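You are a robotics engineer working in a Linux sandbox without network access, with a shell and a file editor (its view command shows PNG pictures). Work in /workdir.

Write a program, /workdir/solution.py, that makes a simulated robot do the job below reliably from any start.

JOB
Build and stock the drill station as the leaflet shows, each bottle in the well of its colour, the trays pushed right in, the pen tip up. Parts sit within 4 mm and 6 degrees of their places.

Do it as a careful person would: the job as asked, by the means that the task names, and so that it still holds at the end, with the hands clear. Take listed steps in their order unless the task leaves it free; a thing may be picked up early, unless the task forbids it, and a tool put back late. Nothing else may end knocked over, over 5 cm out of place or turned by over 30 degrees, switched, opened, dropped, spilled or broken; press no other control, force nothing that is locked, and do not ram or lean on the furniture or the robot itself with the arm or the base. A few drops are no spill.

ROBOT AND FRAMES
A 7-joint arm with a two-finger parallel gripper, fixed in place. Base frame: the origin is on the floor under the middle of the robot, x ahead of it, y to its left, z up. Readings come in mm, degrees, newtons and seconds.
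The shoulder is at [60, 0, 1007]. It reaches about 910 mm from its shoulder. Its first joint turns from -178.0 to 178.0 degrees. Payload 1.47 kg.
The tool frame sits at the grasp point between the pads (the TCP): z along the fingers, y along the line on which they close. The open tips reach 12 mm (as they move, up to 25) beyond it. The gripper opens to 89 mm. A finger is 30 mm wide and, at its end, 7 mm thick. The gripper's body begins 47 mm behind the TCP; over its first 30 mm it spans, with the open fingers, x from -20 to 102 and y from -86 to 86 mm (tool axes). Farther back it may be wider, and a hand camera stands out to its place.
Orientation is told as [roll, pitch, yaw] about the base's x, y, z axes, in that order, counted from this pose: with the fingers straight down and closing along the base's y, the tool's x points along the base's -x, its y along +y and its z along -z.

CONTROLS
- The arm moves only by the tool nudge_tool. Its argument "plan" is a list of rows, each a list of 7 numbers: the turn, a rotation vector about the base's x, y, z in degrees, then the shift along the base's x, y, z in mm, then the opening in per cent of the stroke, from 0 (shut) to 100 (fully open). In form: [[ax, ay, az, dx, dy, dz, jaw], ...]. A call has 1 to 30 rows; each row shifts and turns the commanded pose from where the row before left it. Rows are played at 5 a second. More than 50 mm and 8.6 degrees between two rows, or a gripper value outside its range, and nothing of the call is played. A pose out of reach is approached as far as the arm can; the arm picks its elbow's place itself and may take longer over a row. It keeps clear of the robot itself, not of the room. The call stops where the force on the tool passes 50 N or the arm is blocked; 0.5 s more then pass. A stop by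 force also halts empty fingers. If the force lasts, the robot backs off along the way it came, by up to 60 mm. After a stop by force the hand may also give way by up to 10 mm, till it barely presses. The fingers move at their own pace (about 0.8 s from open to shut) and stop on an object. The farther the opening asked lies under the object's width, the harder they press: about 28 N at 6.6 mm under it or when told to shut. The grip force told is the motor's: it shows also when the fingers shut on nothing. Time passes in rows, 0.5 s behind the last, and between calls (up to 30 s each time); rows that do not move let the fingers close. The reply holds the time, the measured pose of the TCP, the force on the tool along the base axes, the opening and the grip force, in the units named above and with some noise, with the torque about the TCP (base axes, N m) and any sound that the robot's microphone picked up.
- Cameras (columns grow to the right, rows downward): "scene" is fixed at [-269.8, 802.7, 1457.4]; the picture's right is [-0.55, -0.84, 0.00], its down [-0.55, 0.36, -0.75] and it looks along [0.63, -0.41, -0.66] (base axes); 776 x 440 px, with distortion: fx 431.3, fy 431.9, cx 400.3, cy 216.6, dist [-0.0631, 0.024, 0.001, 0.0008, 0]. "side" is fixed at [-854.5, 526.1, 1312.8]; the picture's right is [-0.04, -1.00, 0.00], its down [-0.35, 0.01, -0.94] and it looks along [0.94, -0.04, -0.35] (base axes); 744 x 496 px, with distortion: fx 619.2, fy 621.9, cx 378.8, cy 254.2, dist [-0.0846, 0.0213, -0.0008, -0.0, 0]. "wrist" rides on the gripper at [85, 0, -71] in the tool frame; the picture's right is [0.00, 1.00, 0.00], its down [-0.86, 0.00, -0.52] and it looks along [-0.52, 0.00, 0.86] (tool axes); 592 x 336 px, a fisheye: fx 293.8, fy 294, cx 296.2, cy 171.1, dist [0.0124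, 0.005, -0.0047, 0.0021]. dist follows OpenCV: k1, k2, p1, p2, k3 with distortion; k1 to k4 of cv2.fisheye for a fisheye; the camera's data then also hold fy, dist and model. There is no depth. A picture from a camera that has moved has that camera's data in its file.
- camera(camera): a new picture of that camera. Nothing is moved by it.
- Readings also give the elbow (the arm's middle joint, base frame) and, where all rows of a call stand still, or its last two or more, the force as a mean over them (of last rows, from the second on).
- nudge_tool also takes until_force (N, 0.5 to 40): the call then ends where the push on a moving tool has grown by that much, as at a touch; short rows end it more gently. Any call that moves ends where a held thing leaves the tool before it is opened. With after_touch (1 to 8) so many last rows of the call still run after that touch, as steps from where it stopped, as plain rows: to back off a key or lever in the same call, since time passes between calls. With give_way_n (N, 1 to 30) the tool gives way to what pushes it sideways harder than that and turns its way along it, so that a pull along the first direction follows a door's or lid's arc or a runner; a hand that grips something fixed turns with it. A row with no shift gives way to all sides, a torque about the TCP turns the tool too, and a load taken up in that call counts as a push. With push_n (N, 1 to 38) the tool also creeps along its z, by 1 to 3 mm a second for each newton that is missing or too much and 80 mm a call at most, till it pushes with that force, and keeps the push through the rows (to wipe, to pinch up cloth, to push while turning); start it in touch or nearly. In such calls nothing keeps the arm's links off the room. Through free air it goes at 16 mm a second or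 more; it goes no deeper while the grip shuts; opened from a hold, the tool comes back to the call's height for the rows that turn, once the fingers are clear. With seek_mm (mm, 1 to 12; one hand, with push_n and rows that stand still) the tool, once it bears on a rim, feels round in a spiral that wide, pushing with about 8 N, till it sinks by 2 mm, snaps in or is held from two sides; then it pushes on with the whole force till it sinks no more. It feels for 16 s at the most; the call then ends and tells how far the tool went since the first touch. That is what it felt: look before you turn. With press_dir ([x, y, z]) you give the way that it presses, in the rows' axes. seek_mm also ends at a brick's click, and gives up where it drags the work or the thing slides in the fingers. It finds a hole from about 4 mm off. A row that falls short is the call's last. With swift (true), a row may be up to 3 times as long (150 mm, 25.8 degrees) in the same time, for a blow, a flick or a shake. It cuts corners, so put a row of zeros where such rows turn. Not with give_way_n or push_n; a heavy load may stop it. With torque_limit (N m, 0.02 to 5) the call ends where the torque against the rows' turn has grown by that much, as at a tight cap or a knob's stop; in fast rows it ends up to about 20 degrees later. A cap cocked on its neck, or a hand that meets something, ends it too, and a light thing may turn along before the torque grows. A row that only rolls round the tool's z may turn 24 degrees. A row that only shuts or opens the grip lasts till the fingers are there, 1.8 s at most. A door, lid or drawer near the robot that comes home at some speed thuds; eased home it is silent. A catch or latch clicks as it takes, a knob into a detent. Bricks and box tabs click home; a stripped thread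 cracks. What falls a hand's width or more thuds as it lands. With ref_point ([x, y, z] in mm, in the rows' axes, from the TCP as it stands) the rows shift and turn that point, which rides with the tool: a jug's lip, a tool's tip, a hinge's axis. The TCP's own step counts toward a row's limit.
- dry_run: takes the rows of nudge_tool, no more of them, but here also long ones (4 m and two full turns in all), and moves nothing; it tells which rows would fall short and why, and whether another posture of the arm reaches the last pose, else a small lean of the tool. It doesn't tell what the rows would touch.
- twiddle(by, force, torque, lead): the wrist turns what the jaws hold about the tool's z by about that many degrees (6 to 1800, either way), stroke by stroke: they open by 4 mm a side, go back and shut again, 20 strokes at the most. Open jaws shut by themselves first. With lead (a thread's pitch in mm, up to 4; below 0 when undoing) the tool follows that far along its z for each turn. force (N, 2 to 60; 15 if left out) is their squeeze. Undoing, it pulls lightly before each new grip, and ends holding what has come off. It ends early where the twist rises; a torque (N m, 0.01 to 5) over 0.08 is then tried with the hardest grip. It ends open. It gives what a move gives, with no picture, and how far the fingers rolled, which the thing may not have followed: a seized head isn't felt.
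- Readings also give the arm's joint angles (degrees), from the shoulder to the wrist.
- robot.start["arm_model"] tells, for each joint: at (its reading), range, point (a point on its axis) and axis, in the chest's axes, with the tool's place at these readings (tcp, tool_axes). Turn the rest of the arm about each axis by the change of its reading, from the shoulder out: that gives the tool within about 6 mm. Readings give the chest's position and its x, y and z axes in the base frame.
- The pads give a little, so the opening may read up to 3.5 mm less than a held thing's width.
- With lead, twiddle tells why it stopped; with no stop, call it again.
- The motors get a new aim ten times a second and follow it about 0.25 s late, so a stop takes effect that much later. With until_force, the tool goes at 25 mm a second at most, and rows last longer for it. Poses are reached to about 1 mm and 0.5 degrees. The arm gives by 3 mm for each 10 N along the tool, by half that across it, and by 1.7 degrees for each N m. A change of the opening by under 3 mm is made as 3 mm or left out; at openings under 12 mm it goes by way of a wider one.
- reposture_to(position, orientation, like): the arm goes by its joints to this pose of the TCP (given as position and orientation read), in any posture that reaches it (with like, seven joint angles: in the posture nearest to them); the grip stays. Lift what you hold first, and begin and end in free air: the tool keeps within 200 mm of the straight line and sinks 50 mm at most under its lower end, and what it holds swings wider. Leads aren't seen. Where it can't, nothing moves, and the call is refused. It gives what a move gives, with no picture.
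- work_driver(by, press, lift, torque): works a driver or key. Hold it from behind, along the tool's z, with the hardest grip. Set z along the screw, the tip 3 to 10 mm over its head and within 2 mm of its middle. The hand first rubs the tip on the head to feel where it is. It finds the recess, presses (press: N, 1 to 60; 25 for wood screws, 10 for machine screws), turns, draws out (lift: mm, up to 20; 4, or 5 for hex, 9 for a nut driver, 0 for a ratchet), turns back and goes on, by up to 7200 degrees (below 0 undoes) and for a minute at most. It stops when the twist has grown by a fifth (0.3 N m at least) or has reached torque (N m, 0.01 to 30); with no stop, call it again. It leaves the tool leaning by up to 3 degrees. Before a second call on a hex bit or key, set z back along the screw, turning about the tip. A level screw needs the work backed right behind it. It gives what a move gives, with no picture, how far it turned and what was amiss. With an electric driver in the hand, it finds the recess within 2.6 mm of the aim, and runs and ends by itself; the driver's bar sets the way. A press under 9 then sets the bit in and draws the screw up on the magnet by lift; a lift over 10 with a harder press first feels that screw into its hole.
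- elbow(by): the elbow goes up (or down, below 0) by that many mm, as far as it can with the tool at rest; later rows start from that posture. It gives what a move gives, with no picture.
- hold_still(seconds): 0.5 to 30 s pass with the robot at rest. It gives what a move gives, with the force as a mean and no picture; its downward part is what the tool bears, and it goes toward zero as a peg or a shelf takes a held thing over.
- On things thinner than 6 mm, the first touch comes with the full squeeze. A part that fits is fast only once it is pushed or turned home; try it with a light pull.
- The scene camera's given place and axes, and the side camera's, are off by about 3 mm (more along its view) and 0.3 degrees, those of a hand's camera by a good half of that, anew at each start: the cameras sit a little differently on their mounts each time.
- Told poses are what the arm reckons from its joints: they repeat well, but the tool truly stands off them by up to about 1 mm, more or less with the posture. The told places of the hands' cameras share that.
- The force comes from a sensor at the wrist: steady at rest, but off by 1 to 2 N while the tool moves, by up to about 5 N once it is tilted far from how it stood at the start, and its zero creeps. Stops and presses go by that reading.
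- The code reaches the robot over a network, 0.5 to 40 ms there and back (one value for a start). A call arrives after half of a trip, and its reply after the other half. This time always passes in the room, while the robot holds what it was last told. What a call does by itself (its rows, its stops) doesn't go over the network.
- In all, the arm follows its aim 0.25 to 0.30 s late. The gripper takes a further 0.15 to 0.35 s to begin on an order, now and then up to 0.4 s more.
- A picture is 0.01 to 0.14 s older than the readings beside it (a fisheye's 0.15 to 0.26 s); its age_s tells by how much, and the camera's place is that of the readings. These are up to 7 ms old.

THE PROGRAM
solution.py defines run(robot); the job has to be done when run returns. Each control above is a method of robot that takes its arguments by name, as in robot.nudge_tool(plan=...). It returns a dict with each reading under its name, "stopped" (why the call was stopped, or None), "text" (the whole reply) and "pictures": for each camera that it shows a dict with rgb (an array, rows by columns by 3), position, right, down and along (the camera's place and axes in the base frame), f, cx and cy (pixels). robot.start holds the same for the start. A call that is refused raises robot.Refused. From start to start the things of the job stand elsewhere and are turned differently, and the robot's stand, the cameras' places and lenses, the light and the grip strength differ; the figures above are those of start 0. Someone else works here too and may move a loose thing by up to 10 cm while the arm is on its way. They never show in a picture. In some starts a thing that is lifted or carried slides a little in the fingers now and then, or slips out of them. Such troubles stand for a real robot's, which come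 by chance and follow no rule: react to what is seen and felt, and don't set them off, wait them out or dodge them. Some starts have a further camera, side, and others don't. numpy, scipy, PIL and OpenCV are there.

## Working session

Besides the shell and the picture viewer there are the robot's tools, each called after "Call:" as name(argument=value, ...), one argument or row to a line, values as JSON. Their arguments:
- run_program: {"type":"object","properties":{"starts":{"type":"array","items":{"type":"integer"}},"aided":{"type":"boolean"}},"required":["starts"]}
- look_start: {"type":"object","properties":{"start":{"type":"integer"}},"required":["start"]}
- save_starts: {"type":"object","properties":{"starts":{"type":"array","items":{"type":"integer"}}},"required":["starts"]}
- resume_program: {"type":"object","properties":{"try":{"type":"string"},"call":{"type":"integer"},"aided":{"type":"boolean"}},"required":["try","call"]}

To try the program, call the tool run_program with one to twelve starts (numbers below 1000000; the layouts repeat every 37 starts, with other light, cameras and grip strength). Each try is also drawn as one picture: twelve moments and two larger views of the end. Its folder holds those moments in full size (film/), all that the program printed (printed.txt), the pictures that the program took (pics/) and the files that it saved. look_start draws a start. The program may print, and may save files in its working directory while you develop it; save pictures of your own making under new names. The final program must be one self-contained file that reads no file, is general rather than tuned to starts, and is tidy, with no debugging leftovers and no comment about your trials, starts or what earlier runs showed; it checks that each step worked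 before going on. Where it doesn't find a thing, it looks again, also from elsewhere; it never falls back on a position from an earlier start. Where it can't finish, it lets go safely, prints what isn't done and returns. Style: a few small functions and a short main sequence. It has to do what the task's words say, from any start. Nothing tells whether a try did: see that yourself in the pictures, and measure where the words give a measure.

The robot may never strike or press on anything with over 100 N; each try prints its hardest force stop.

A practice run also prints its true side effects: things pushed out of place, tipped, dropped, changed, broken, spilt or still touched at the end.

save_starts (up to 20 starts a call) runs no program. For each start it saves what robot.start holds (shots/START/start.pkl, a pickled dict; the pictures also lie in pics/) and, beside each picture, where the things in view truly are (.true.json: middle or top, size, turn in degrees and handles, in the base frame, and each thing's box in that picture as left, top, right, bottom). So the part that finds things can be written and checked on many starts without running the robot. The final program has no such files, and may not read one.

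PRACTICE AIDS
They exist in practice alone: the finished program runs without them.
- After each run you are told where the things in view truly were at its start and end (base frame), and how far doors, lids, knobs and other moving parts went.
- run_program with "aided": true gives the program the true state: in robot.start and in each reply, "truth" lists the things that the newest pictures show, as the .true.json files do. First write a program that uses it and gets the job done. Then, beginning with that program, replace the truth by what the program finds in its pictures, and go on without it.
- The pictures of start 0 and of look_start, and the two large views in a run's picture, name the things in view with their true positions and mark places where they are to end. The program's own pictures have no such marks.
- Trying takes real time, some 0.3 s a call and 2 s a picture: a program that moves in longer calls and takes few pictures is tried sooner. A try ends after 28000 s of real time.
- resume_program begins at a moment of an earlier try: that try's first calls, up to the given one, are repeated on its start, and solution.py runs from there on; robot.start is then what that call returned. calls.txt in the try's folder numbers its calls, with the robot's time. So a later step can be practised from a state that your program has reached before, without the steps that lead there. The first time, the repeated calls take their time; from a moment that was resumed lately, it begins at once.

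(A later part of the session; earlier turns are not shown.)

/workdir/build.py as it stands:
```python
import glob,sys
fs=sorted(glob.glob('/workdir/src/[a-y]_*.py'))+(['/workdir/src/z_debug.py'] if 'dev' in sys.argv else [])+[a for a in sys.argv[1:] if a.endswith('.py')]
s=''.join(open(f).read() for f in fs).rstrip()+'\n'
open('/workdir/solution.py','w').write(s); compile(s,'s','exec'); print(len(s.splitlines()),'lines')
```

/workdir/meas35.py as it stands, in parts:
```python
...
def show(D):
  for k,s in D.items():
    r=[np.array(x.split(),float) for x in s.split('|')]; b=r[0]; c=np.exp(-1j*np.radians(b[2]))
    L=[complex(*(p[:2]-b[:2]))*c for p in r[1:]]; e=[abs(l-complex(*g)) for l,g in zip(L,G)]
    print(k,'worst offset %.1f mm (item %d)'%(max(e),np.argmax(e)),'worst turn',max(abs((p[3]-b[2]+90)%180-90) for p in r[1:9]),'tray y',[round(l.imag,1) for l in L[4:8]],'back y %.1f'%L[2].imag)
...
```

View /workdir/runs/036_start1003/film.png

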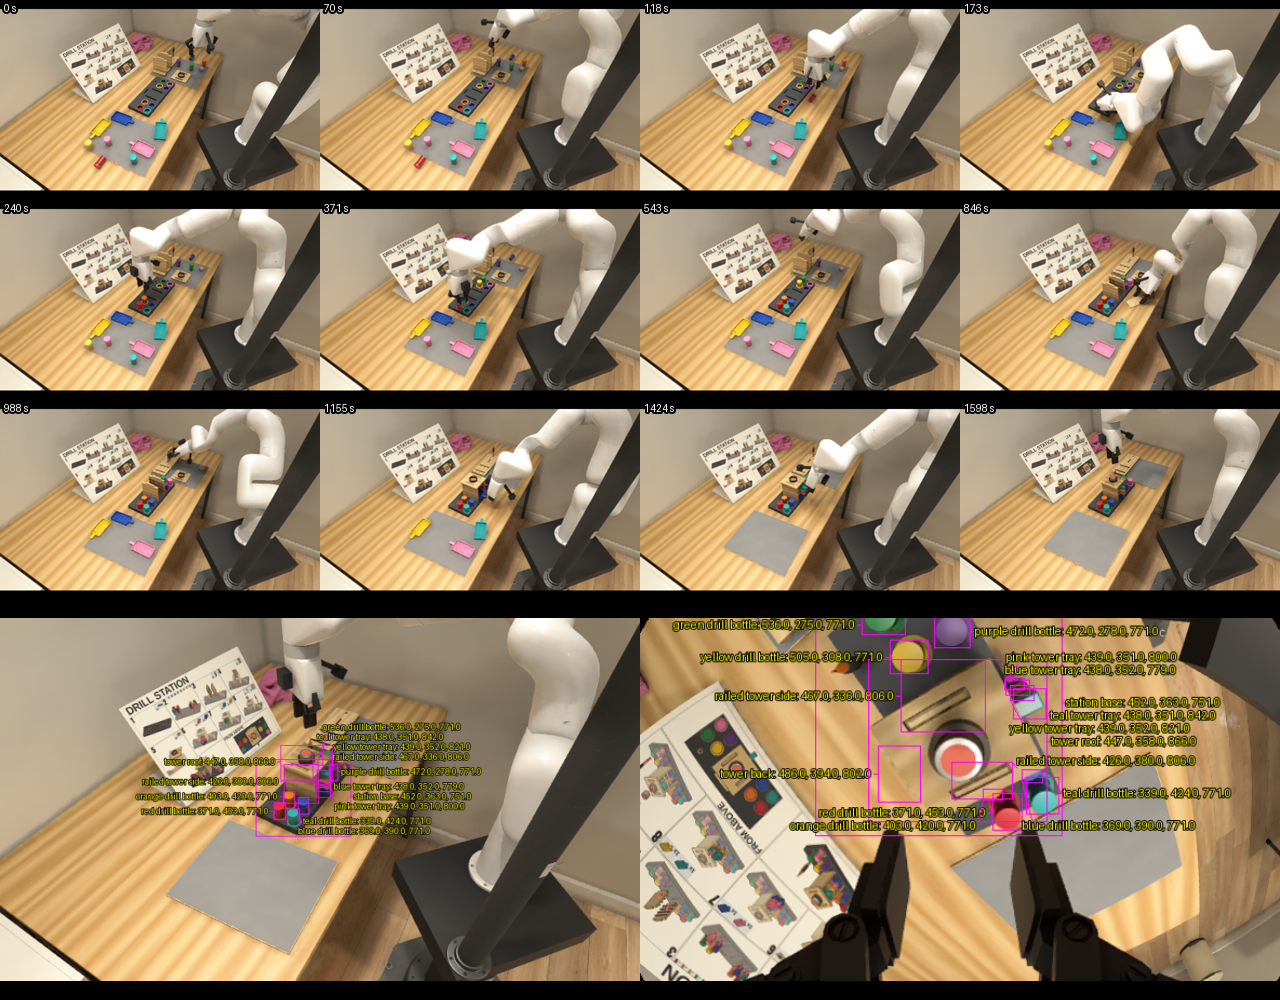

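```bash
cd /workdir; grep -v "fit misfit" runs/036_start1003/log.txt | grep -v " swing" | cut -c1-150 | sed -n 14,45p; python build.py; cp -r src src_037; awk 'length>120' solution.py | wc -l; python -m pyflakes solution.py 2>&1 | head; cat meas35.py | head -30; cat ends.py
```

```text
1561.8    glide [-4.9, 8.1, 203.2] err [-0.3, -0.4, 0.1] [0.1, -0.0, -0.0] F [-0.2, -0.7, 0.1] w 48.7 J0,31  
1563.3    glide [-4.8, 8.3, 186.6] err [-0.3, -0.2, -0.2] [-0.0, 0.0, -0.0] F [0.0, -0.7, -0.1] w 48.7 J0,31 5 
1564.1  fit take wax pot pic 5 score 0.85 d [0.2, -0.4, -0.3] [0.0, -0.0, 0.0]
1564.9    glide [-4.9, 8.4, 186.9] err [-0.6, 0.3, 0.1] [0.1, -0.0, -0.0] F [0.1, -0.6, -0.1] w 48.7 J0,31  
1569.2    glide [-4.9, 8.1, 159.8] err [-0.6, 0.0, -0.7] [-0.0, 0.0, -0.0] F [0.1, -0.9, 0.2] w 48.7 J0,31 5 
1571.2    glide [-4.6, 8.5, 153.5] err [-0.2, 0.4, -1.0] [0.1, -0.0, -0.0] F [0.2, -0.9, -0.1] w 48.7 J0,31 3 
1572.5    grip 0 -> 32.5 28.1 F [0.3, -1.0, 0.1]
1574.5    glide [-4.3, 8.0, 174.6] err [0.0, -0.1, 0.1] [0.1, -0.0, -0.0] F [0.0, -0.4, -0.3] w 32.5 J0,31  
1575.5    glide [-4.5, 8.4, 202.1] err [-0.2, 0.3, -0.4] [-0.0, 0.0, -0.0] F [0.1, -0.7, -0.2] w 32.5 J0,31  
1581.1  fit tried wax pot pic 6 score 0.86 d [-0.9, 0.7, -0.4] [-0.1, -0.1, -0.0]
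1581.1  fit track_base base pic 6 score 0.81 d [-0.1, 0.3, -0.0] [-0.0, -0.0, 0.1]
1582.2    glide [0.7, -8.8, 188.8] err [-0.4, -0.0, -0.3] [0.0, -0.1, -0.1] F [0.0, -0.6, 0.1] w 32.5 J0,120  
1583.9    glide [0.7, -8.8, 160.5] err [-0.4, -0.0, 0.1] [0.0, -0.1, -0.1] F [-0.2, -0.7, 0.0] w 32.5 J0,120 6 
1584.7  fit tried wax pot pic 7 score 0.91 d [0.2, 0.3, -0.0] [0.1, 0.1, -0.0]
1584.7  fit track_base base pic 7 score 0.90 d [-0.1, 0.0, -0.0] [-0.0, 0.0, -0.0]
1585.7    glide [1.0, -8.8, 155.1] err [0.2, 0.3, -0.3] [0.1, -0.0, -0.1] F [-0.1, -0.5, 0.0] w 32.5 J0,120  
1588.5    glide [1.0, -9.2, 147.1] err [0.1, -0.1, -1.1] [0.1, -0.0, -0.1] F [0.1, -0.6, 0.0] w 32.5 J0,120 3 
1591.2    glide [0.5, -8.9, 141.5] err [-0.3, 0.2, 2.9] [0.1, -0.0, 0.0] F [0.1, -1.0, 0.9] w 32.5 J0,120 5 STOP 10
1591.2 INSERT lower_in True to go 1.1 took 6
1592.5    grip 42.4 -> 42.3 0.1 F [0.3, -0.7, 0.2]
1593.9    glide [0.6, -9.0, 166.7] err [0.0, -0.1, 0.2] [0.0, 0.0, 0.0] F [0.1, -0.4, 0.1] w 42.3 J0,120  
1594.7    glide [0.7, -9.9, 188.3] err [0.1, -1.1, -1.2] [-0.0, -0.0, -0.1] F [-0.1, -0.9, -0.3] w 42.3 J0,120  
1596.2  fit track_base base pic 8 score 0.89 d [0.0, 0.0, -0.0] [-0.0, -0.0, -0.0]
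1596.2 MISFIT wax pot 0.37 [0.1, -6.6, 101.8]
1596.2 MISFIT wax pot 0.37 [0.1, -6.6, 101.8]
1597.5    glide [0.6, -9.3, 248.8] err [0.1, -0.3, -0.7] [-0.0, -0.0, -0.1] F [0.7, -0.6, -0.4] w 42.3 J0,120  
1597.5 END base [0.0, 0.0, 0.0]
1597.5 END red bottle [-121.0, 2.0, -16.0]
1597.5 END orange bottle [-76.0, 2.0, -16.0]
1597.5 END yellow bottle [76.0, 2.0, -16.0]
1597.5 END green bottle [121.0, 2.0, -16.0]
1597.5 END teal bottle [-121.0, -43.0, -16.0]
1775 lines
0
python3.13: No module named pyflakes
import numpy as np
# base x,y,yaw ; side,side,back,roof,4 trays (x,y,z,yaw) ; 7 bottles (x,y)
D={
1000:"505 -13 -91|497 17 806 -91|496 -43 806 90|550 -13 802 -91|497 -13 866 -91|485 -13 779 -90|487 -13 800 -91|487 -12 821 -90|485 -12 842 -90|508 108|508 63|506 -89|506 -134|463 109|462 63|461 -89",
1001:"495 -55 -90|487 -25 806 -90|487 -85 806 90|542 -55 802 -90|487 -55 866 90|478 -55 779 -90|479 -55 800 -90|479 -56 821 -90|478 -55 842 -90|497 66|497 21|497 -130|498 -176|452 66|452 21|452 -132",
1002:"436 483 -43|409 498 806 -43|453 457 806 137|468 517 802 -43|432 478 866 -43|424 471 779 -43|425 470 800 -43|424 470 821 -43|424 471 842 -43|350 568|382 537|493 433|527 403|319 535|352 504|463 400",
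1003:"452 363 -47|426 380 806 -48|467 336 806 132|486 394 802 -47|447 358 866 -48|438 352 779 -48|439 351 800 -47|439 352 821 -47|438 351 842 -47|371 453|403 420|505 308|536 275|339 424|369 390|472 278",
1004:"308 447 -46|281 463 806 -46|323 420 806 135|341 480 802 -46|303 442 866 -46|295 435 779 -46|294 435 800 -46|296 435 821 -45|295 435 842 -46|224 535|257 503|363 394|394 362|193 503|224 472|331 362",
1005:"507 9 -90|499 40 806 -90|499 -21 806 90|552 10 801 -90|498 9 866 -90|489 9 779 -90|488 10 800 -90|489 9 821 -90|489 10 842 -90|508 130|508 86|509 -67|509 -112|463 130|464 85|464 -67",
1006:"353 431 -49|327 449 806 -49|368 404 806 131|389 462 802 -49|348 427 866 -49|341 420 779 -49|339 420 800 -49|339 420 821 -49|340 419 842 -49|275 524|304 490|405 376|435 342|242 494|271 460|371 347",
1007:"389 382 -45|362 398 806 -45|405 355 806 135|421 413 801 -45|383 376 866 -45|375 369 779 -45|376 369 800 -45|376 369 821 -45|376 369 842 -45|305 469|337 438|444 330|476 298|274 437|305 405|412 298",
1008:"484 37 -97|480 68 806 -97|473 9 806 83|529 32 801 83|477 39 866 -97|465 39 779 -97|466 40 800 -97|465 41 821 -97|466 40 842 -97|500 157|495 113|477 -39|472 -83|456 162|451 119|433 -33",
1009:"358 416 -55|335 436 806 -55|369 386 806 125|396 441 802 -56|353 412 866 -55|344 405 779 -56|344 407 800 -56|344 405 821 -55|342 406 842 -55|292 516|317 479|404 354|429 318|254 490|281 453|367 328",
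1010:"460 453 -45|433 468 806 -45|476 426 806 135|492 484 801 135|455 447 866 -45|447 440 779 -45|447 440 800 -45|447 439 821 -45|446 439 842 -45|376 539|407 508|515 400|547 369|344 508|376 476|483 369",
1011:"465 389 -45|438 404 806 -45|481 362 806 136|498 423 802 -45|460 383 866 -44|454 376 779 -44|453 377 800 -45|453 376 821 -45|453 376 842 -45|381 475|413 444|520 337|553 305|349 444|381 412|490 305"}
G=[(-30,-8),(30,-8),(0,45),(0,-8)]+[(0,-18.75)]*4+[(-121,2),(-76,2),(76,2),(121,2),(-121,-43),(-76,-43),(76,-43)]
import sys
def show(D):
  for k,s in D.items():
    r=[np.array(x.split(),float) for x in s.split('|')]; b=r[0]; c=np.exp(-1j*np.radians(b[2]))
    L=[complex(*(p[:2]-b[:2]))*c for p in r[1:]]; e=[abs(l-complex(*g)) for l,g in zip(L,G)]
    print(k,'worst offset %.1f mm (item %d)'%(max(e),np.argmax(e)),'worst turn',max(abs((p[3]-b[2]+90)%180-90) for p in r[1:9]),'tray y',[round(l.imag,1) for l in L[4:8]],'back y %.1f'%L[2].imag)
if __name__=='__main__': show(D)
import sys,glob
from PIL import Image, ImageDraw
runs=sys.argv[1:]
W,H=592,336
sheet=Image.new('RGB',(W*3,H*((len(runs)+2)//3)))
for i,r in enumerate(runs):
    f=max(glob.glob(f'runs/{r}/pics/*wrist.png'),key=lambda f:int(f.split('/')[-1].split('_')[0]))
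    c=Image.open(f).convert('RGB').resize((W,H)); ImageDraw.Draw(c).text((4,320),r,fill=(255,0,0))
    sheet.paste(c,(W*(i%3),H*(i//3)))
sheet.save('a.png')
```

Call:
run_program(
  starts=[1012,1013,1014,1015,1016,1017,1018,1019,1020,1021,1022,1023],
)

```text
start 1012: the program ran to its end; ended at 1051 s after 866 calls; force stops 0; side effects: none; picture: runs/037_start1012/film.png
truly, at the start (base frame, mm): station base middle [318.0, 453.0, 751.0], turned -45.0 degrees; railed tower side middle [512.0, 342.0, 806.0], turned -46.0 degrees; railed tower side middle [554.0, 299.0, 806.0], turned -46.0 degrees; tower back middle [601.0, 251.0, 801.0], turned -46.0 degrees; tower roof middle [433.0, 230.0, 756.0], turned -46.0 degrees; blue tower tray middle [194.0, 643.0, 752.0], turned -39.0 degrees; pink tower tray middle [29.0, 577.0, 752.0], turned -39.0 degrees; yellow tower tray middle [125.0, 698.0, 752.0], turned -39.0 degrees; teal tower tray middle [129.0, 431.0, 749.0], turned 29.0 degrees; red drill bottle middle [-20.0, 678.0, 771.0], turned -149.0 degrees; orange drill bottle middle [495.0, 63.0, 771.0], turned -160.0 degrees; yellow drill bottle middle [77.0, 765.0, 771.0], turned -39.0 degrees; green drill bottle middle [414.0, 127.0, 771.0], turned -75.0 degrees; teal drill bottle middle [-77.0, 607.0, 771.0], turned -148.0 degrees; blue drill bottle middle [593.0, 171.0, 771.0], turned 78.0 degrees; purple drill bottle middle [522.0, 188.0, 771.0], turned -46.0 degrees
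truly, at the end (base frame, mm): station base middle [318.0, 453.0, 751.0], turned -45.0 degrees; railed tower side middle [292.0, 468.0, 806.0], turned -45.0 degrees; railed tower side middle [334.0, 426.0, 806.0], turned 135.0 degrees; tower back middle [350.0, 485.0, 801.0], turned -45.0 degrees; tower roof middle [313.0, 447.0, 866.0], turned -45.0 degrees; blue tower tray middle [305.0, 440.0, 779.0], turned -45.0 degrees; pink tower tray middle [305.0, 440.0, 800.0], turned -45.0 degrees; yellow tower tray middle [305.0, 440.0, 821.0], turned -45.0 degrees; teal tower tray middle [305.0, 439.0, 842.0], turned -45.0 degrees; red drill bottle middle [234.0, 540.0, 771.0], turned 105.0 degrees; orange drill bottle middle [266.0, 508.0, 771.0], turned 170.0 degrees; yellow drill bottle middle [374.0, 401.0, 771.0], turned -159.0 degrees; green drill bottle middle [405.0, 369.0, 771.0], turned -134.0 degrees; teal drill bottle middle [203.0, 508.0, 771.0], turned 165.0 degrees; blue drill bottle middle [235.0, 476.0, 771.0], turned 138.0 degrees; purple drill bottle middle [341.0, 369.0, 771.0], turned -16.0 degrees
not done: nothing

start 1013: the program ran to its end; ended at 1126 s after 902 calls; force stops 0; side effects: none; picture: runs/037_start1013/film.png
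truly, at the start (base frame, mm): station base middle [493.0, 426.0, 751.0], turned -44.0 degrees; railed tower side middle [677.0, 307.0, 806.0], turned -43.0 degrees; railed tower side middle [721.0, 266.0, 806.0], turned -43.0 degrees; tower back middle [770.0, 220.0, 801.0], turned -43.0 degrees; tower roof middle [571.0, 168.0, 756.0], turned -71.0 degrees; blue tower tray middle [375.0, 612.0, 752.0], turned -42.0 degrees; pink tower tray middle [206.0, 556.0, 752.0], turned -42.0 degrees; yellow tower tray middle [299.0, 691.0, 752.0], turned 141.0 degrees; teal tower tray middle [276.0, 421.0, 750.0], turned -37.0 degrees; red drill bottle middle [165.0, 619.0, 771.0], turned 53.0 degrees; orange drill bottle middle [710.0, 84.0, 771.0], turned 22.0 degrees; yellow drill bottle middle [256.0, 771.0, 771.0], turned 43.0 degrees; green drill bottle middle [625.0, 84.0, 771.0], turned -156.0 degrees; teal drill bottle middle [108.0, 606.0, 771.0], turned -45.0 degrees; blue drill bottle middle [766.0, 130.0, 771.0], turned 46.0 degrees; purple drill bottle middle [729.0, 165.0, 771.0], turned 66.0 degrees
truly, at the end (base frame, mm): station base middle [493.0, 426.0, 751.0], turned -44.0 degrees; railed tower side middle [466.0, 441.0, 806.0], turned -44.0 degrees; railed tower side middle [509.0, 399.0, 806.0], turned 136.0 degrees; tower back middle [524.0, 458.0, 801.0], turned -44.0 degrees; tower roof middle [487.0, 421.0, 866.0], turned -44.0 degrees; blue tower tray middle [481.0, 412.0, 779.0], turned -44.0 degrees; pink tower tray middle [481.0, 412.0, 800.0], turned -44.0 degrees; yellow tower tray middle [480.0, 412.0, 821.0], turned -44.0 degrees; teal tower tray middle [480.0, 412.0, 842.0], turned -45.0 degrees; red drill bottle middle [407.0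, 511.0, 771.0], turned 33.0 degrees; orange drill bottle middle [440.0, 480.0, 771.0], turned 81.0 degrees; yellow drill bottle middle [548.0, 374.0, 771.0], turned 105.0 degrees; green drill bottle middle [581.0, 343.0, 771.0], turned -96.0 degrees; teal drill bottle middle [377.0, 480.0, 771.0], turned -74.0 degrees; blue drill bottle middle [409.0, 448.0, 771.0], turned 148.0 degrees; purple drill bottle middle [518.0, 342.0, 771.0], turned 96.0 degrees
the yellow tray has shifted in the fingers
not done: nothing

start 1014: the program ran to its end; ended at 1152 s after 883 calls; force stops 0; side effects: none; picture: runs/037_start1014/film.png
truly, at the start (base frame, mm): station base middle [421.0, 427.0, 751.0], turned -45.0 degrees; railed tower side middle [607.0, 298.0, 806.0], turned -45.0 degrees; railed tower side middle [649.0, 256.0, 806.0], turned -45.0 degrees; tower back middle [697.0, 209.0, 801.0], turned -45.0 degrees; tower roof middle [529.0, 185.0, 756.0], turned -45.0 degrees; blue tower tray middle [327.0, 615.0, 752.0], turned -44.0 degrees; pink tower tray middle [156.0, 566.0, 752.0], turned -44.0 degrees; yellow tower tray middle [264.0, 677.0, 752.0], turned -44.0 degrees; teal tower tray middle [245.0, 424.0, 750.0], turned 34.0 degrees; red drill bottle middle [91.0, 665.0, 771.0], turned -74.0 degrees; orange drill bottle middle [630.0, 29.0, 771.0], turned -98.0 degrees; yellow drill bottle middle [175.0, 803.0, 754.0], turned 41.0 degrees; green drill bottle middle [573.0, 99.0, 771.0], turned -45.0 degrees; teal drill bottle middle [75.0, 598.0, 771.0], turned -44.0 degrees; blue drill bottle middle [689.0, 106.0, 771.0], turned -30.0 degrees; purple drill bottle middle [619.0, 145.0, 771.0], turned -45.0 degrees
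truly, at the end (base frame, mm): station base middle [421.0, 427.0, 751.0], turned -45.0 degrees; railed tower side middle [394.0, 443.0, 806.0], turned -45.0 degrees; railed tower side middle [437.0, 401.0, 806.0], turned 135.0 degrees; tower back middle [455.0, 461.0, 802.0], turned -45.0 degrees; tower roof middle [416.0, 421.0, 866.0], turned -44.0 degrees; blue tower tray middle [410.0, 415.0, 779.0], turned -45.0 degrees; pink tower tray middle [409.0, 414.0, 800.0], turned -45.0 degrees; yellow tower tray middle [409.0, 414.0, 821.0], turned -45.0 degrees; teal tower tray middle [409.0, 414.0, 842.0], turned -44.0 degrees; red drill bottle middle [336.0, 514.0, 771.0], turned 177.0 degrees; orange drill bottle middle [369.0, 482.0, 771.0], turned -116.0 degrees; yellow drill bottle middle [478.0, 375.0, 771.0], turned -58.0 degrees; green drill bottle middle [509.0, 344.0, 771.0], turned -106.0 degrees; teal drill bottle middle [305.0, 482.0, 771.0], turned -74.0 degrees; blue drill bottle middle [337.0, 451.0, 771.0], turned 14.0 degrees; purple drill bottle middle [446.0, 343.0, 771.0], turned -92.0 degrees
not done: nothing

start 1015: the program ran to its end; ended at 1467 s after 1136 calls; force stops 0; side effects: none; picture: runs/037_start1015/film.png
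truly, at the start (base frame, mm): station base middle [473.0, -7.0, 751.0], turned -86.0 degrees; railed tower side middle [552.0, -214.0, 806.0], turned -91.0 degrees; railed tower side middle [550.0, -274.0, 806.0], turned -91.0 degrees; tower back middle [549.0, -341.0, 801.0], turned -91.0 degrees; tower roof middle [416.0, -235.0, 756.0], turned -91.0 degrees; blue tower tray middle [529.0, 205.0, 752.0], turned 112.0 degrees; pink tower tray middle [363.0, 295.0, 752.0], turned -90.0 degrees; yellow tower tray middle [518.0, 295.0, 752.0], turned -90.0 degrees; teal tower tray middle [333.0, 207.0, 752.0], turned 112.0 degrees; red drill bottle middle [364.0, 449.0, 754.0], turned 177.0 degrees; orange drill bottle middle [328.0, -451.0, 754.0], turned -4.0 degrees; yellow drill bottle middle [566.0, 446.0, 754.0], turned 178.0 degrees; green drill bottle middle [339.0, -343.0, 771.0], turned -105.0 degrees; teal drill bottle middle [330.0, 375.0, 771.0], turned -90.0 degrees; blue drill bottle middle [423.0, -399.0, 771.0], turned -26.0 degrees; purple drill bottle middle [449.0, -328.0, 771.0], turned -91.0 degrees
truly, at the end (base frame, mm): station base middle [473.0, -7.0, 751.0], turned -86.0 degrees; railed tower side middle [463.0, 23.0, 806.0], turned -86.0 degrees; railed tower side middle [468.0, -37.0, 806.0], turned 94.0 degrees; tower back middle [519.0, -4.0, 802.0], turned -86.0 degrees; tower roof middle [466.0, -7.0, 866.0], turned -86.0 degrees; blue tower tray middle [455.0, -7.0, 779.0], turned -86.0 degrees; pink tower tray middle [456.0, -7.0, 800.0], turned -86.0 degrees; yellow tower tray middle [456.0, -7.0, 821.0], turned -86.0 degrees; teal tower tray middle [455.0, -7.0, 842.0], turned -86.0 degrees; red drill bottle middle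 [467.0, 115.0, 771.0], turned -82.0 degrees; orange drill bottle middle [469.0, 69.0, 771.0], turned -165.0 degrees; yellow drill bottle middle [481.0, -82.0, 771.0], turned -156.0 degrees; green drill bottle middle [483.0, -127.0, 771.0], turned -129.0 degrees; teal drill bottle middle [422.0, 110.0, 771.0], turned -133.0 degrees; blue drill bottle middle [425.0, 66.0, 771.0], turned 15.0 degrees; purple drill bottle middle [436.0, -85.0, 771.0], turned -60.0 degrees
the yellow bottle has shifted in the fingers
the pink tray has shifted in the fingers
the pink tray has shifted in the fingers
the yellow tray is not where it was
the wax pot slipped out of the fingers
not done: nothing

start 1016: the program ran to its end; ended at 1074 s after 893 calls; force stops 0; side effects: none; picture: runs/037_start1016/film.png
truly, at the start (base frame, mm): station base middle [395.0, 390.0, 751.0], turned -44.0 degrees; railed tower side middle [573.0, 273.0, 806.0], turned -46.0 degrees; railed tower side middle [615.0, 229.0, 806.0], turned -46.0 degrees; tower back middle [661.0, 181.0, 801.0], turned -46.0 degrees; tower roof middle [493.0, 162.0, 756.0], turned -46.0 degrees; blue tower tray middle [273.0, 569.0, 752.0], turned 154.0 degrees; pink tower tray middle [101.0, 532.0, 752.0], turned -46.0 degrees; yellow tower tray middle [213.0, 639.0, 752.0], turned -46.0 degrees; teal tower tray middle [162.0, 469.0, 752.0], turned -46.0 degrees; red drill bottle middle [120.0, 627.0, 771.0], turned 44.0 degrees; orange drill bottle middle [577.0, 30.0, 771.0], turned -46.0 degrees; yellow drill bottle middle [174.0, 712.0, 771.0], turned -46.0 degrees; green drill bottle middle [534.0, 74.0, 771.0], turned -46.0 degrees; teal drill bottle middle [22.0, 567.0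, 771.0], turned -46.0 degrees; blue drill bottle middle [654.0, 64.0, 771.0], turned -35.0 degrees; purple drill bottle middle [581.0, 119.0, 771.0], turned -46.0 degrees
truly, at the end (base frame, mm): station base middle [395.0, 390.0, 751.0], turned -44.0 degrees; railed tower side middle [368.0, 405.0, 806.0], turned -44.0 degrees; railed tower side middle [411.0, 364.0, 806.0], turned 136.0 degrees; tower back middle [428.0, 424.0, 802.0], turned -44.0 degrees; tower roof middle [389.0, 385.0, 866.0], turned -44.0 degrees; blue tower tray middle [383.0, 378.0, 779.0], turned -44.0 degrees; pink tower tray middle [382.0, 377.0, 800.0], turned -44.0 degrees; yellow tower tray middle [383.0, 377.0, 821.0], turned -44.0 degrees; teal tower tray middle [382.0, 376.0, 842.0], turned -44.0 degrees; red drill bottle middle [309.0, 476.0, 771.0], turned -43.0 degrees; orange drill bottle middle [341.0, 444.0, 771.0], turned -58.0 degrees; yellow drill bottle middle [451.0, 339.0, 771.0], turned -46.0 degrees; green drill bottle middle [484.0, 308.0, 771.0], turned -77.0 degrees; teal drill bottle middle [278.0, 443.0, 771.0], turned -94.0 degrees; blue drill bottle middle [310.0, 412.0, 771.0], turned 24.0 degrees; purple drill bottle middle [420.0, 307.0, 771.0], turned -17.0 degrees
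not done: nothing

start 1017: the program ran to its end; ended at 1037 s after 870 calls; force stops 0; side effects: none; picture: runs/037_start1017/film.png
truly, at the start (base frame, mm): station base middle [384.0, 371.0, 751.0], turned -39.0 degrees; railed tower side middle [565.0, 262.0, 806.0], turned -44.0 degrees; railed tower side middle [608.0, 220.0, 806.0], turned -44.0 degrees; tower back middle [656.0, 173.0, 801.0], turned -44.0 degrees; tower roof middle [489.0, 147.0, 756.0], turned -44.0 degrees; blue tower tray middle [259.0, 564.0, 752.0], turned -45.0 degrees; pink tower tray middle [87.0, 517.0, 752.0], turned -45.0 degrees; yellow tower tray middle [197.0, 626.0, 752.0], turned -45.0 degrees; teal tower tray middle [145.0, 366.0, 750.0], turned -69.0 degrees; red drill bottle middle [57.0, 600.0, 771.0], turned -45.0 degrees; orange drill bottle middle [579.0, -22.0, 771.0], turned -54.0 degrees; yellow drill bottle middle [156.0, 698.0, 771.0], turned -45.0 degrees; green drill bottle middle [479.0, 38.0, 771.0], turned 98.0 degrees; teal drill bottle middle [7.0, 550.0, 771.0], turned -45.0 degrees; blue drill bottle middle [647.0, 43.0, 771.0], turned 152.0 degrees; purple drill bottle middle [579.0, 108.0, 771.0], turned -44.0 degrees
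truly, at the end (base frame, mm): station base middle [384.0, 371.0, 751.0], turned -39.0 degrees; railed tower side middle [356.0, 384.0, 806.0], turned -39.0 degrees; railed tower side middle [402.0, 346.0, 806.0], turned 141.0 degrees; tower back middle [413.0, 407.0, 802.0], turned -39.0 degrees; tower roof middle [379.0, 364.0, 866.0], turned -39.0 degrees; blue tower tray middle [373.0, 357.0, 779.0], turned -38.0 degrees; pink tower tray middle [373.0, 358.0, 800.0], turned -39.0 degrees; yellow tower tray middle [372.0, 357.0, 821.0], turned -39.0 degrees; teal tower tray middle [372.0, 358.0, 842.0], turned -39.0 degrees; red drill bottle middle [291.0, 448.0, 771.0], turned -79.0 degrees; orange drill bottle middle [327.0, 421.0, 771.0], turned 20.0 degrees; yellow drill bottle middle [444.0, 325.0, 771.0], turned -90.0 degrees; green drill bottle middle [480.0, 297.0, 771.0], turned 154.0 degrees; teal drill bottle middle [263.0, 414.0, 771.0], turned -78.0 degrees; blue drill bottle middle [298.0, 385.0, 771.0], turned -152.0 degrees; purple drill bottle middle [416.0, 290.0, 771.0], turned 43.0 degrees
the green bottle is not where it was
not done: nothing

start 1018: the program ran to its end; ended at 1045 s after 871 calls; force stops 0; side effects: none; picture: runs/037_start1018/film.png
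truly, at the start (base frame, mm): station base middle [450.0, 283.0, 751.0], turned -44.0 degrees; railed tower side middle [642.0, 192.0, 806.0], turned -45.0 degrees; railed tower side middle [684.0, 150.0, 806.0], turned -45.0 degrees; tower back middle [732.0, 103.0, 801.0], turned -45.0 degrees; tower roof middle [564.0, 79.0, 756.0], turned -45.0 degrees; blue tower tray middle [311.0, 476.0, 752.0], turned -44.0 degrees; pink tower tray middle [139.0, 427.0, 752.0], turned -44.0 degrees; yellow tower tray middle [248.0, 537.0, 752.0], turned -44.0 degrees; teal tower tray middle [221.0, 330.0, 752.0], turned -48.0 degrees; red drill bottle middle [99.0, 538.0, 771.0], turned -66.0 degrees; orange drill bottle middle [622.0, -107.0, 771.0], turned -138.0 degrees; yellow drill bottle middle [193.0, 586.0, 771.0], turned -135.0 degrees; green drill bottle middle [566.0, -33.0, 771.0], turned 95.0 degrees; teal drill bottle middle [59.0, 459.0, 771.0], turned -44.0 degrees; blue drill bottle middle [698.0, -5.0, 771.0], turned -45.0 degrees; purple drill bottle middle [641.0, 34.0, 771.0], turned 54.0 degrees
truly, at the end (base frame, mm): station base middle [450.0, 283.0, 751.0], turned -44.0 degrees; railed tower side middle [423.0, 299.0, 806.0], turned -44.0 degrees; railed tower side middle [466.0, 257.0, 806.0], turned 136.0 degrees; tower back middle [482.0, 317.0, 802.0], turned -44.0 degrees; tower roof middle [444.0, 278.0, 866.0], turned 136.0 degrees; blue tower tray middle [437.0, 271.0, 779.0], turned -44.0 degrees; pink tower tray middle [438.0, 270.0, 800.0], turned -44.0 degrees; yellow tower tray middle [438.0, 270.0, 821.0], turned -44.0 degrees; teal tower tray middle [437.0, 271.0, 842.0], turned -44.0 degrees; red drill bottle middle [365.0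, 370.0, 771.0], turned -49.0 degrees; orange drill bottle middle [397.0, 337.0, 771.0], turned -49.0 degrees; yellow drill bottle middle [506.0, 232.0, 771.0], turned -109.0 degrees; green drill bottle middle [538.0, 201.0, 771.0], turned 167.0 degrees; teal drill bottle middle [333.0, 337.0, 771.0], turned -84.0 degrees; blue drill bottle middle [366.0, 306.0, 771.0], turned 0.0 degrees; purple drill bottle middle [475.0, 200.0, 771.0], turned 85.0 degrees
not done: nothing

start 1019: the program ran to its end; ended at 2153 s after 1536 calls; force stops 0; side effects: none; picture: runs/037_start1019/film.png
truly, at the start (base frame, mm): station base middle [354.0, 417.0, 751.0], turned -45.0 degrees; railed tower side middle [532.0, 305.0, 806.0], turned -42.0 degrees; railed tower side middle [577.0, 265.0, 806.0], turned -42.0 degrees; tower back middle [627.0, 220.0, 801.0], turned -42.0 degrees; tower roof middle [427.0, 168.0, 756.0], turned 55.0 degrees; blue tower tray middle [216.0, 589.0, 752.0], turned -40.0 degrees; pink tower tray middle [49.0, 481.0, 752.0], turned -47.0 degrees; yellow tower tray middle [149.0, 645.0, 752.0], turned -40.0 degrees; teal tower tray middle [144.0, 417.0, 751.0], turned -127.0 degrees; red drill bottle middle [31.0, 592.0, 771.0], turned -99.0 degrees; orange drill bottle middle [538.0, -5.0, 771.0], turned -75.0 degrees; yellow drill bottle middle [56.0, 709.0, 771.0], turned 3.0 degrees; green drill bottle middle [521.0, 134.0, 771.0], turned 41.0 degrees; teal drill bottle middle [-34.0, 553.0, 771.0], turned -40.0 degrees; blue drill bottle middle [660.0, 89.0, 754.0], turned -126.0 degrees; purple drill bottle middle [561.0, 180.0, 771.0], turned 10.0 degrees
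truly, at the end (base frame, mm): station base middle [354.0, 417.0, 751.0], turned -45.0 degrees; railed tower side middle [327.0, 433.0, 806.0], turned -45.0 degrees; railed tower side middle [369.0, 391.0, 806.0], turned 135.0 degrees; tower back middle [386.0, 449.0, 801.0], turned -45.0 degrees; tower roof middle [348.0, 412.0, 866.0], turned 135.0 degrees; blue tower tray middle [340.0, 405.0, 779.0], turned -45.0 degrees; pink tower tray middle [341.0, 405.0, 800.0], turned -45.0 degrees; yellow tower tray middle [340.0, 404.0, 821.0], turned -45.0 degrees; teal tower tray middle [340.0, 405.0, 842.0], turned -45.0 degrees; red drill bottle middle [270.0, 505.0, 771.0], turned -151.0 degrees; orange drill bottle middle [301.0, 473.0, 771.0], turned 14.0 degrees; yellow drill bottle middle [408.0, 365.0, 771.0], turned -119.0 degrees; green drill bottle middle [441.0, 334.0, 771.0], turned 145.0 degrees; teal drill bottle middle [238.0, 472.0, 771.0], turned 18.0 degrees; blue drill bottle middle [269.0, 441.0, 771.0], turned 80.0 degrees; purple drill bottle middle [377.0, 334.0, 771.0], turned 158.0 degrees
the pink tray slipped out of the fingers
the wax pot slipped out of the fingers
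the wax pot slipped out of the fingers
not done: nothing

start 1020: the program ran to its end; ended at 1084 s after 875 calls; force stops 0; side effects: none; picture: runs/037_start1020/film.png
truly, at the start (base frame, mm): station base middle [428.0, 348.0, 751.0], turned -42.0 degrees; railed tower side middle [607.0, 228.0, 806.0], turned -45.0 degrees; railed tower side middle [649.0, 185.0, 806.0], turned -45.0 degrees; tower back middle [697.0, 138.0, 801.0], turned -45.0 degrees; tower roof middle [529.0, 115.0, 756.0], turned -45.0 degrees; blue tower tray middle [291.0, 511.0, 752.0], turned -48.0 degrees; pink tower tray middle [117.0, 474.0, 752.0], turned -48.0 degrees; yellow tower tray middle [253.0, 602.0, 752.0], turned -45.0 degrees; teal tower tray middle [166.0, 359.0, 752.0], turned 18.0 degrees; red drill bottle middle [94.0, 543.0, 771.0], turned -80.0 degrees; orange drill bottle middle [580.0, -69.0, 771.0], turned 27.0 degrees; yellow drill bottle middle [175.0, 735.0, 754.0], turned 45.0 degrees; green drill bottle middle [573.0, 28.0, 771.0], turned -45.0 degrees; teal drill bottle middle [55.0, 508.0, 771.0], turned 141.0 degrees; blue drill bottle middle [671.0, 36.0, 771.0], turned 146.0 degrees; purple drill bottle middle [619.0, 74.0, 771.0], turned -45.0 degrees
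truly, at the end (base frame, mm): station base middle [428.0, 348.0, 751.0], turned -42.0 degrees; railed tower side middle [401.0, 363.0, 806.0], turned -42.0 degrees; railed tower side middle [445.0, 323.0, 806.0], turned 138.0 degrees; tower back middle [459.0, 381.0, 801.0], turned -42.0 degrees; tower roof middle [423.0, 343.0, 866.0], turned 138.0 degrees; blue tower tray middle [415.0, 335.0, 779.0], turned -42.0 degrees; pink tower tray middle [417.0, 334.0, 800.0], turned -42.0 degrees; yellow tower tray middle [416.0, 335.0, 821.0], turned -42.0 degrees; teal tower tray middle [415.0, 335.0, 842.0], turned -42.0 degrees; red drill bottle middle [340.0, 430.0, 771.0], turned -56.0 degrees; orange drill bottle middle [373.0, 400.0, 771.0], turned 99.0 degrees; yellow drill bottle middle [486.0, 299.0, 771.0], turned -36.0 degrees; green drill bottle middle [520.0, 269.0, 771.0], turned 17.0 degrees; teal drill bottle middle [310.0, 398.0, 771.0], turned 112.0 degrees; blue drill bottle middle [343.0, 367.0, 771.0], turned 175.0 degrees; purple drill bottle middle [456.0, 266.0, 771.0], turned 28.0 degrees
not done: nothing

start 1021: the program ran to its end; ended at 1151 s after 921 calls; force stops 0; side effects: none; picture: runs/037_start1021/film.png
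truly, at the start (base frame, mm): station base middle [437.0, 485.0, 751.0], turned -46.0 degrees; railed tower side middle [607.0, 369.0, 806.0], turned -45.0 degrees; railed tower side middle [649.0, 327.0, 806.0], turned -45.0 degrees; tower back middle [697.0, 279.0, 801.0], turned -45.0 degrees; tower roof middle [529.0, 256.0, 756.0], turned -45.0 degrees; blue tower tray middle [290.0, 675.0, 752.0], turned -38.0 degrees; pink tower tray middle [86.0, 584.0, 752.0], turned 145.0 degrees; yellow tower tray middle [220.0, 729.0, 752.0], turned -38.0 degrees; teal tower tray middle [184.0, 510.0, 752.0], turned -18.0 degrees; red drill bottle middle [60.0, 693.0, 771.0], turned 18.0 degrees; orange drill bottle middle [583.0, 76.0, 771.0], turned 134.0 degrees; yellow drill bottle middle [171.0, 795.0, 771.0], turned -38.0 degrees; green drill bottle middle [608.0, 167.0, 771.0], turned -47.0 degrees; teal drill bottle middle [42.0, 629.0, 771.0], turned -38.0 degrees; blue drill bottle middle [716.0, 137.0, 754.0], turned -142.0 degrees; purple drill bottle middle [639.0, 250.0, 771.0], turned -98.0 degrees
truly, at the end (base frame, mm): station base middle [437.0, 485.0, 751.0], turned -46.0 degrees; railed tower side middle [411.0, 502.0, 806.0], turned -46.0 degrees; railed tower side middle [453.0, 459.0, 806.0], turned 134.0 degrees; tower back middle [470.0, 517.0, 802.0], turned -46.0 degrees; tower roof middle [432.0, 480.0, 866.0], turned -46.0 degrees; blue tower tray middle [424.0, 474.0, 779.0], turned -46.0 degrees; pink tower tray middle [424.0, 473.0, 800.0], turned -46.0 degrees; yellow tower tray middle [424.0, 473.0, 821.0], turned -46.0 degrees; teal tower tray middle [423.0, 473.0, 842.0], turned -46.0 degrees; red drill bottle middle [355.0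, 574.0, 771.0], turned 33.0 degrees; orange drill bottle middle [386.0, 541.0, 771.0], turned -150.0 degrees; yellow drill bottle middle [492.0, 433.0, 771.0], turned -158.0 degrees; green drill bottle middle [523.0, 400.0, 771.0], turned 22.0 degrees; teal drill bottle middle [323.0, 543.0, 771.0], turned -63.0 degrees; blue drill bottle middle [353.0, 510.0, 771.0], turned -36.0 degrees; purple drill bottle middle [460.0, 401.0, 771.0], turned 83.0 degrees
the green bottle is not where it was
not done: nothing

start 1022: the program ran to its end; ended at 1110 s after 905 calls; force stops 0; side effects: none; picture: runs/037_start1022/film.png
truly, at the start (base frame, mm): station base middle [424.0, 488.0, 751.0], turned -45.0 degrees; railed tower side middle [597.0, 381.0, 806.0], turned -44.0 degrees; railed tower side middle [641.0, 340.0, 806.0], turned -44.0 degrees; tower back middle [689.0, 293.0, 801.0], turned -44.0 degrees; tower roof middle [522.0, 266.0, 756.0], turned -44.0 degrees; blue tower tray middle [299.0, 634.0, 752.0], turned 133.0 degrees; pink tower tray middle [94.0, 601.0, 752.0], turned -48.0 degrees; yellow tower tray middle [209.0, 705.0, 752.0], turned -48.0 degrees; teal tower tray middle [153.0, 535.0, 752.0], turned -48.0 degrees; red drill bottle middle [68.0, 685.0, 771.0], turned -48.0 degrees; orange drill bottle middle [591.0, 81.0, 771.0], turned -97.0 degrees; yellow drill bottle middle [168.0, 801.0, 771.0], turned -20.0 degrees; green drill bottle middle [499.0, 161.0, 771.0], turned -25.0 degrees; teal drill bottle middle [20.0, 666.0, 771.0], turned -42.0 degrees; blue drill bottle middle [687.0, 196.0, 771.0], turned -95.0 degrees; purple drill bottle middle [612.0, 228.0, 771.0], turned -44.0 degrees
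truly, at the end (base frame, mm): station base middle [424.0, 488.0, 751.0], turned -45.0 degrees; railed tower side middle [397.0, 504.0, 806.0], turned -45.0 degrees; railed tower side middle [440.0, 461.0, 806.0], turned 135.0 degrees; tower back middle [456.0, 520.0, 801.0], turned -45.0 degrees; tower roof middle [419.0, 483.0, 866.0], turned -45.0 degrees; blue tower tray middle [412.0, 475.0, 779.0], turned -45.0 degrees; pink tower tray middle [412.0, 475.0, 800.0], turned -45.0 degrees; yellow tower tray middle [411.0, 475.0, 821.0], turned -45.0 degrees; teal tower tray middle [412.0, 474.0, 842.0], turned -45.0 degrees; red drill bottle middle [341.0, 575.0, 771.0], turned 2.0 degrees; orange drill bottle middle [372.0, 543.0, 771.0], turned -39.0 degrees; yellow drill bottle middle [480.0, 436.0, 771.0], turned -150.0 degrees; green drill bottle middle [511.0, 405.0, 771.0], turned 20.0 degrees; teal drill bottle middle [308.0, 544.0, 771.0], turned -69.0 degrees; blue drill bottle middle [341.0, 512.0, 771.0], turned 29.0 degrees; purple drill bottle middle [448.0, 404.0, 771.0], turned -14.0 degrees
the roof is not where it was
not done: nothing

start 1023: the program ran to its end; ended at 1276 s after 997 calls; force stops 0; side effects: none; picture: runs/037_start1023/film.png
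truly, at the start (base frame, mm): station base middle [403.0, 385.0, 751.0], turned -49.0 degrees; railed tower side middle [571.0, 263.0, 806.0], turned -45.0 degrees; railed tower side middle [614.0, 221.0, 806.0], turned -45.0 degrees; tower back middle [661.0, 173.0, 801.0], turned -45.0 degrees; tower roof middle [494.0, 150.0, 756.0], turned -45.0 degrees; blue tower tray middle [255.0, 548.0, 752.0], turned -45.0 degrees; pink tower tray middle [83.0, 501.0, 752.0], turned -45.0 degrees; yellow tower tray middle [193.0, 610.0, 752.0], turned -45.0 degrees; teal tower tray middle [139.0, 421.0, 752.0], turned 162.0 degrees; red drill bottle middle [18.0, 649.0, 754.0], turned -139.0 degrees; orange drill bottle middle [631.0, -18.0, 754.0], turned -132.0 degrees; yellow drill bottle middle [159.0, 661.0, 771.0], turned 17.0 degrees; green drill bottle middle [527.0, 73.0, 771.0], turned -125.0 degrees; teal drill bottle middle [-43.0, 588.0, 754.0], turned 45.0 degrees; blue drill bottle middle [627.0, 66.0, 771.0], turned -45.0 degrees; purple drill bottle middle [583.0, 110.0, 771.0], turned -45.0 degrees
truly, at the end (base frame, mm): station base middle [403.0, 385.0, 751.0], turned -49.0 degrees; railed tower side middle [377.0, 403.0, 806.0], turned -49.0 degrees; railed tower side middle [417.0, 357.0, 806.0], turned 131.0 degrees; tower back middle [438.0, 415.0, 802.0], turned -49.0 degrees; tower roof middle [397.0, 380.0, 866.0], turned -49.0 degrees; blue tower tray middle [389.0, 374.0, 779.0], turned -49.0 degrees; pink tower tray middle [388.0, 373.0, 800.0], turned -49.0 degrees; yellow tower tray middle [389.0, 372.0, 821.0], turned -49.0 degrees; teal tower tray middle [389.0, 374.0, 842.0], turned -49.0 degrees; red drill bottle middle [324.0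, 478.0, 771.0], turned 97.0 degrees; orange drill bottle middle [355.0, 444.0, 771.0], turned 74.0 degrees; yellow drill bottle middle [453.0, 329.0, 771.0], turned -85.0 degrees; green drill bottle middle [484.0, 295.0, 771.0], turned -154.0 degrees; teal drill bottle middle [290.0, 447.0, 771.0], turned -60.0 degrees; blue drill bottle middle [320.0, 415.0, 771.0], turned -16.0 degrees; purple drill bottle middle [420.0, 300.0, 771.0], turned -14.0 degrees
the orange bottle has shifted in the fingers
the pink bottle is not where it was
not done: nothing
```

```bash
cd /workdir; cat > meas37.py <<'E'
from meas35 import show
D={
1012:"318 453 -45|292 468 806 -45|334 426 806 135|350 485 801 -45|313 447 866 -45|305 440 779 -45|305 440 800 -45|305 440 821 -45|305 439 842 -45|234 540|266 508|374 401|405 369|203 508|235 476|341 369",
1013:"493 426 -44|466 441 806 -44|509 399 806 136|524 458 801 -44|487 421 866 -44|481 412 779 -44|481 412 800 -44|480 412 821 -44|480 412 842 -45|407 511|440 480|548 374|581 343|377 480|409 448|518 342",
1014:"421 427 -45|394 443 806 -45|437 401 806 135|455 461 802 -45|416 421 866 -44|410 415 779 -45|409 414 800 -45|409 414 821 -45|409 414 842 -44|336 514|369 482|478 375|509 344|305 482|337 451|446 343",
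1015:"473 -7 -86|463 23 806 -86|468 -37 806 94|519 -4 802 -86|466 -7 866 -86|455 -7 779 -86|456 -7 800 -86|456 -7 821 -86|455 -7 842 -86|467 115|469 69|481 -82|483 -127|422 110|425 66|436 -85",
1016:"395 390 -44|368 405 806 -44|411 364 806 136|428 424 802 -44|389 385 866 -44|383 378 779 -44|382 377 800 -44|383 377 821 -44|382 376 842 -44|309 476|341 444|451 339|484 308|278 443|310 412|420 307",
1017:"384 371 -39|356 384 806 -39|402 346 806 141|413 407 802 -39|379 364 866 -39|373 357 779 -38|373 358 800 -39|372 357 821 -39|372 358 842 -39|291 448|327 421|444 325|480 297|263 414|298 385|416 290",
1018:"450 283 -44|423 299 806 -44|466 257 806 136|482 317 802 -44|444 278 866 136|437 271 779 -44|438 270 800 -44|438 270 821 -44|437 271 842 -44|365 370|397 337|506 232|538 201|333 337|366 306|475 200",
1019:"354 417 -45|327 433 806 -45|369 391 806 135|386 449 801 -45|348 412 866 135|340 405 779 -45|341 405 800 -45|340 404 821 -45|340 405 842 -45|270 505|301 473|408 365|441 334|238 472|269 441|377 334",
1020:"428 348 -42|401 363 806 -42|445 323 806 138|459 381 801 -42|423 343 866 138|415 335 779 -42|417 334 800 -42|416 335 821 -42|415 335 842 -42|340 430|373 400|486 299|520 269|310 398|343 367|456 266",
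1021:"437 485 -46|411 502 806 -46|453 459 806 134|470 517 802 -46|432 480 866 -46|424 474 779 -46|424 473 800 -46|424 473 821 -46|423 473 842 -46|355 574|386 541|492 433|523 400|323 543|353 510|460 401",
1022:"424 488 -45|397 504 806 -45|440 461 806 135|456 520 801 -45|419 483 866 -45|412 475 779 -45|412 475 800 -45|411 475 821 -45|412 474 842 -45|341 575|372 543|480 436|511 405|308 544|341 512|448 404",
1023:"403 385 -49|377 403 806 -49|417 357 806 131|438 415 802 -49|397 380 866 -49|389 374 779 -49|388 373 800 -49|389 372 821 -49|389 374 842 -49|324 478|355 444|453 329|484 295|290 447|320 415|420 300"}
show(D)
E
python meas37.py; python ends.py $(for i in $(seq 1012 1023); do echo 037_start$i; done); ls runs/037_start1012 runs/037_start1012/film; cat ends2.py; cat t72.py
```

```text
1012 worst offset 1.2 mm (item 13) worst turn 0.0 tray y [np.float64(-18.4), np.float64(-18.4), np.float64(-18.4), np.float64(-19.1)] back y 45.3
1013 worst offset 1.3 mm (item 12) worst turn 1.0 tray y [np.float64(-18.4), np.float64(-18.4), np.float64(-19.1), np.float64(-19.1)] back y 44.6
1014 worst offset 3.1 mm (item 2) worst turn 1.0 tray y [np.float64(-16.3), np.float64(-17.7), np.float64(-17.7), np.float64(-17.7)] back y 48.1
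1015 worst offset 2.1 mm (item 5) worst turn 0.0 tray y [np.float64(-18.0), np.float64(-17.0), np.float64(-17.0), np.float64(-18.0)] back y 46.1
1016 worst offset 2.4 mm (item 2) worst turn 0.0 tray y [np.float64(-17.0), np.float64(-18.4), np.float64(-17.7), np.float64(-19.1)] back y 47.4
1017 worst offset 1.8 mm (item 5) worst turn 1.0 tray y [np.float64(-17.8), np.float64(-17.0), np.float64(-18.4), np.float64(-17.7)] back y 46.2
1018 worst offset 1.8 mm (item 2) worst turn 0.0 tray y [np.float64(-17.7), np.float64(-17.7), np.float64(-17.7), np.float64(-17.7)] back y 46.7
1019 worst offset 1.5 mm (item 4) worst turn 0.0 tray y [np.float64(-18.4), np.float64(-17.7), np.float64(-19.1), np.float64(-18.4)] back y 45.3
1020 worst offset 1.5 mm (item 5) worst turn 0.0 tray y [np.float64(-18.4), np.float64(-17.8), np.float64(-17.7), np.float64(-18.4)] back y 45.3
1021 worst offset 2.1 mm (item 4) worst turn 0.0 tray y [np.float64(-17.0), np.float64(-17.7), np.float64(-17.7), np.float64(-18.4)] back y 46.0
1022 worst offset 1.5 mm (item 7) worst turn 0.0 tray y [np.float64(-17.7), np.float64(-17.7), np.float64(-18.4), np.float64(-18.4)] back y 45.3
1023 worst offset 1.6 mm (item 12) worst turn 0.0 tray y [np.float64(-17.8), np.float64(-19.2), np.float64(-19.1), np.float64(-17.8)] back y 46.1
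runs/037_start1012:
calls.txt
film
film.png
pics
printed.txt
solution.py

runs/037_start1012/film:
00_0s.png
01_72s.png
02_105s.png
03_133s.png
04_189s.png
05_266s.png
06_368s.png
07_505s.png
08_694s.png
09_810s.png
10_945s.png
11_1051s.png
from dev import *
import os
ims=[]
for d in sorted(glob.glob('runs/'+sys.argv[1])):
    f=sorted(glob.glob(d+'/film/*.png'))[-1]; im=cv2.imread(f)
    js=sorted(glob.glob(d+'/pics/*_scene.json'))
    c=json.load(open(js[0])) if js else None
    s=int(d.split('start')[1])
    # the station: found by the truth that the tool printed is not at hand here, so use the layout's saved start
    b=[t for t in truth(s%37) if t['name']=='station base'][0]
    c['rgb']=im[...,::-1]; c.setdefault('model','opencv'); 
    if 'f' not in c: c['f']=c['fx']
    v=View(c); u,w=v.project(np.array([[*b['centre'][:2],810.]]))[0].astype(int)
    pad=cv2.copyMakeBorder(im,100,100,100,100,0)
    crop=cv2.resize(pad[w+100-62:w+100+62,u+100-74:u+100+74],None,fx=3,fy=3,interpolation=cv2.INTER_CUBIC)
    cv2.putText(crop,d[5:],(4,18),0,.55,(0,255,255),2); ims.append(crop)
while len(ims)%4: ims.append(ims[0]*0)
cv2.imwrite('a.png',np.vstack([np.hstack(ims[i:i+4]) for i in range(0,len(ims),4)]))
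from dev import *
import json
class Clean:
    "a run of the clean build: views from the saved pictures"
    def __init__(s,d,xyyaw):
        s.d='/workdir/runs/'+d; s.files=sorted(glob.glob(s.d+'/pics/*_wrist.png'),key=lambda f:int(f.split('/')[-1].split('_')[0]))
        s.ids=[int(f.split('/')[-1].split('_')[0]) for f in s.files]; s.mount,s.bal=np.eye(4),np.ones(3)
        s.base=base_part(); s.base.pose=shift(*xyyaw[:2],762)@turn(z=xyyaw[2])
        V=[s.view(i)[0] for i in [i for i in s.ids if i>0][:4]]
        s.base.pose,s.mount=calibrate(s.base,V)
        for v in V: v.correct(s.mount,np.ones(3))
        s.bal=colour_cast(s.base,V)
    def view(s,i,w=89):
        f=s.files[s.ids.index(i)]; c=json.load(open(f[:-3]+'json')); c['rgb']=cv2.imread(f)[...,::-1].copy()
        v=wview(c,w); v.correct(s.mount,s.bal); return v,v.hand[0][1]
def station(base):
    N={}
    for p,seat in sum(leaflet_steps(),[]): p.pose=base.pose@seat.pose; N[p.name]=(p,seat)
    return N
if __name__=='__main__':
    C=Clean('035_start1003',(452,363,-47.3)); B=C.base.pose; N=station(C.base); pot,seat=N['wax pot']
    scene=C.base.placed()+[x for n,(p,_) in N.items() if p is not pot for x in p.placed()]
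    for i in (1180,1203,1208,1212): print(i,'tool',(inv(B)@C.view(i)[1])[:3,3].round(1),round(lean(C.view(i)[1]),1))
    V=[C.view(1220,42)[0],C.view(1224)[0]]; goal=B@seat.pose
    for vs in ([V[0]],[V[1]],V):
        for s in (0,6,12):
            P,sc=fit(pot,shift(z=s)@goal,vs,scene,(3,3,2,2,2,3)); print(len(vs),s,(inv(goal)@P)[:3,3].round(1),round(angle(P[:3,2],UP),1),round(sc,2))
    best=max((fit(pot,goal@shift(x,y,12),V,scene,(6,6,6,8,8,3)) for x in (-8,-4,0) for y in (0,5,10,15)),key=score_of)
    print('best',(inv(goal)@best[0])[:3,3].round(1),angle(best[0][:3,2],UP),best[1])
    P,_=fit(pot,goal,[V[1]],scene,(3,3,2,2,2,3))
    ims=[cv2.resize(overlay(v,[(pot,Q)],4,scene,90),(450,450)) for v,Q in ((V[0],best[0]),(V[1],best[0]),(V[1],P))]
    cv2.imwrite('a.png',np.hstack(ims)[...,::-1])
```

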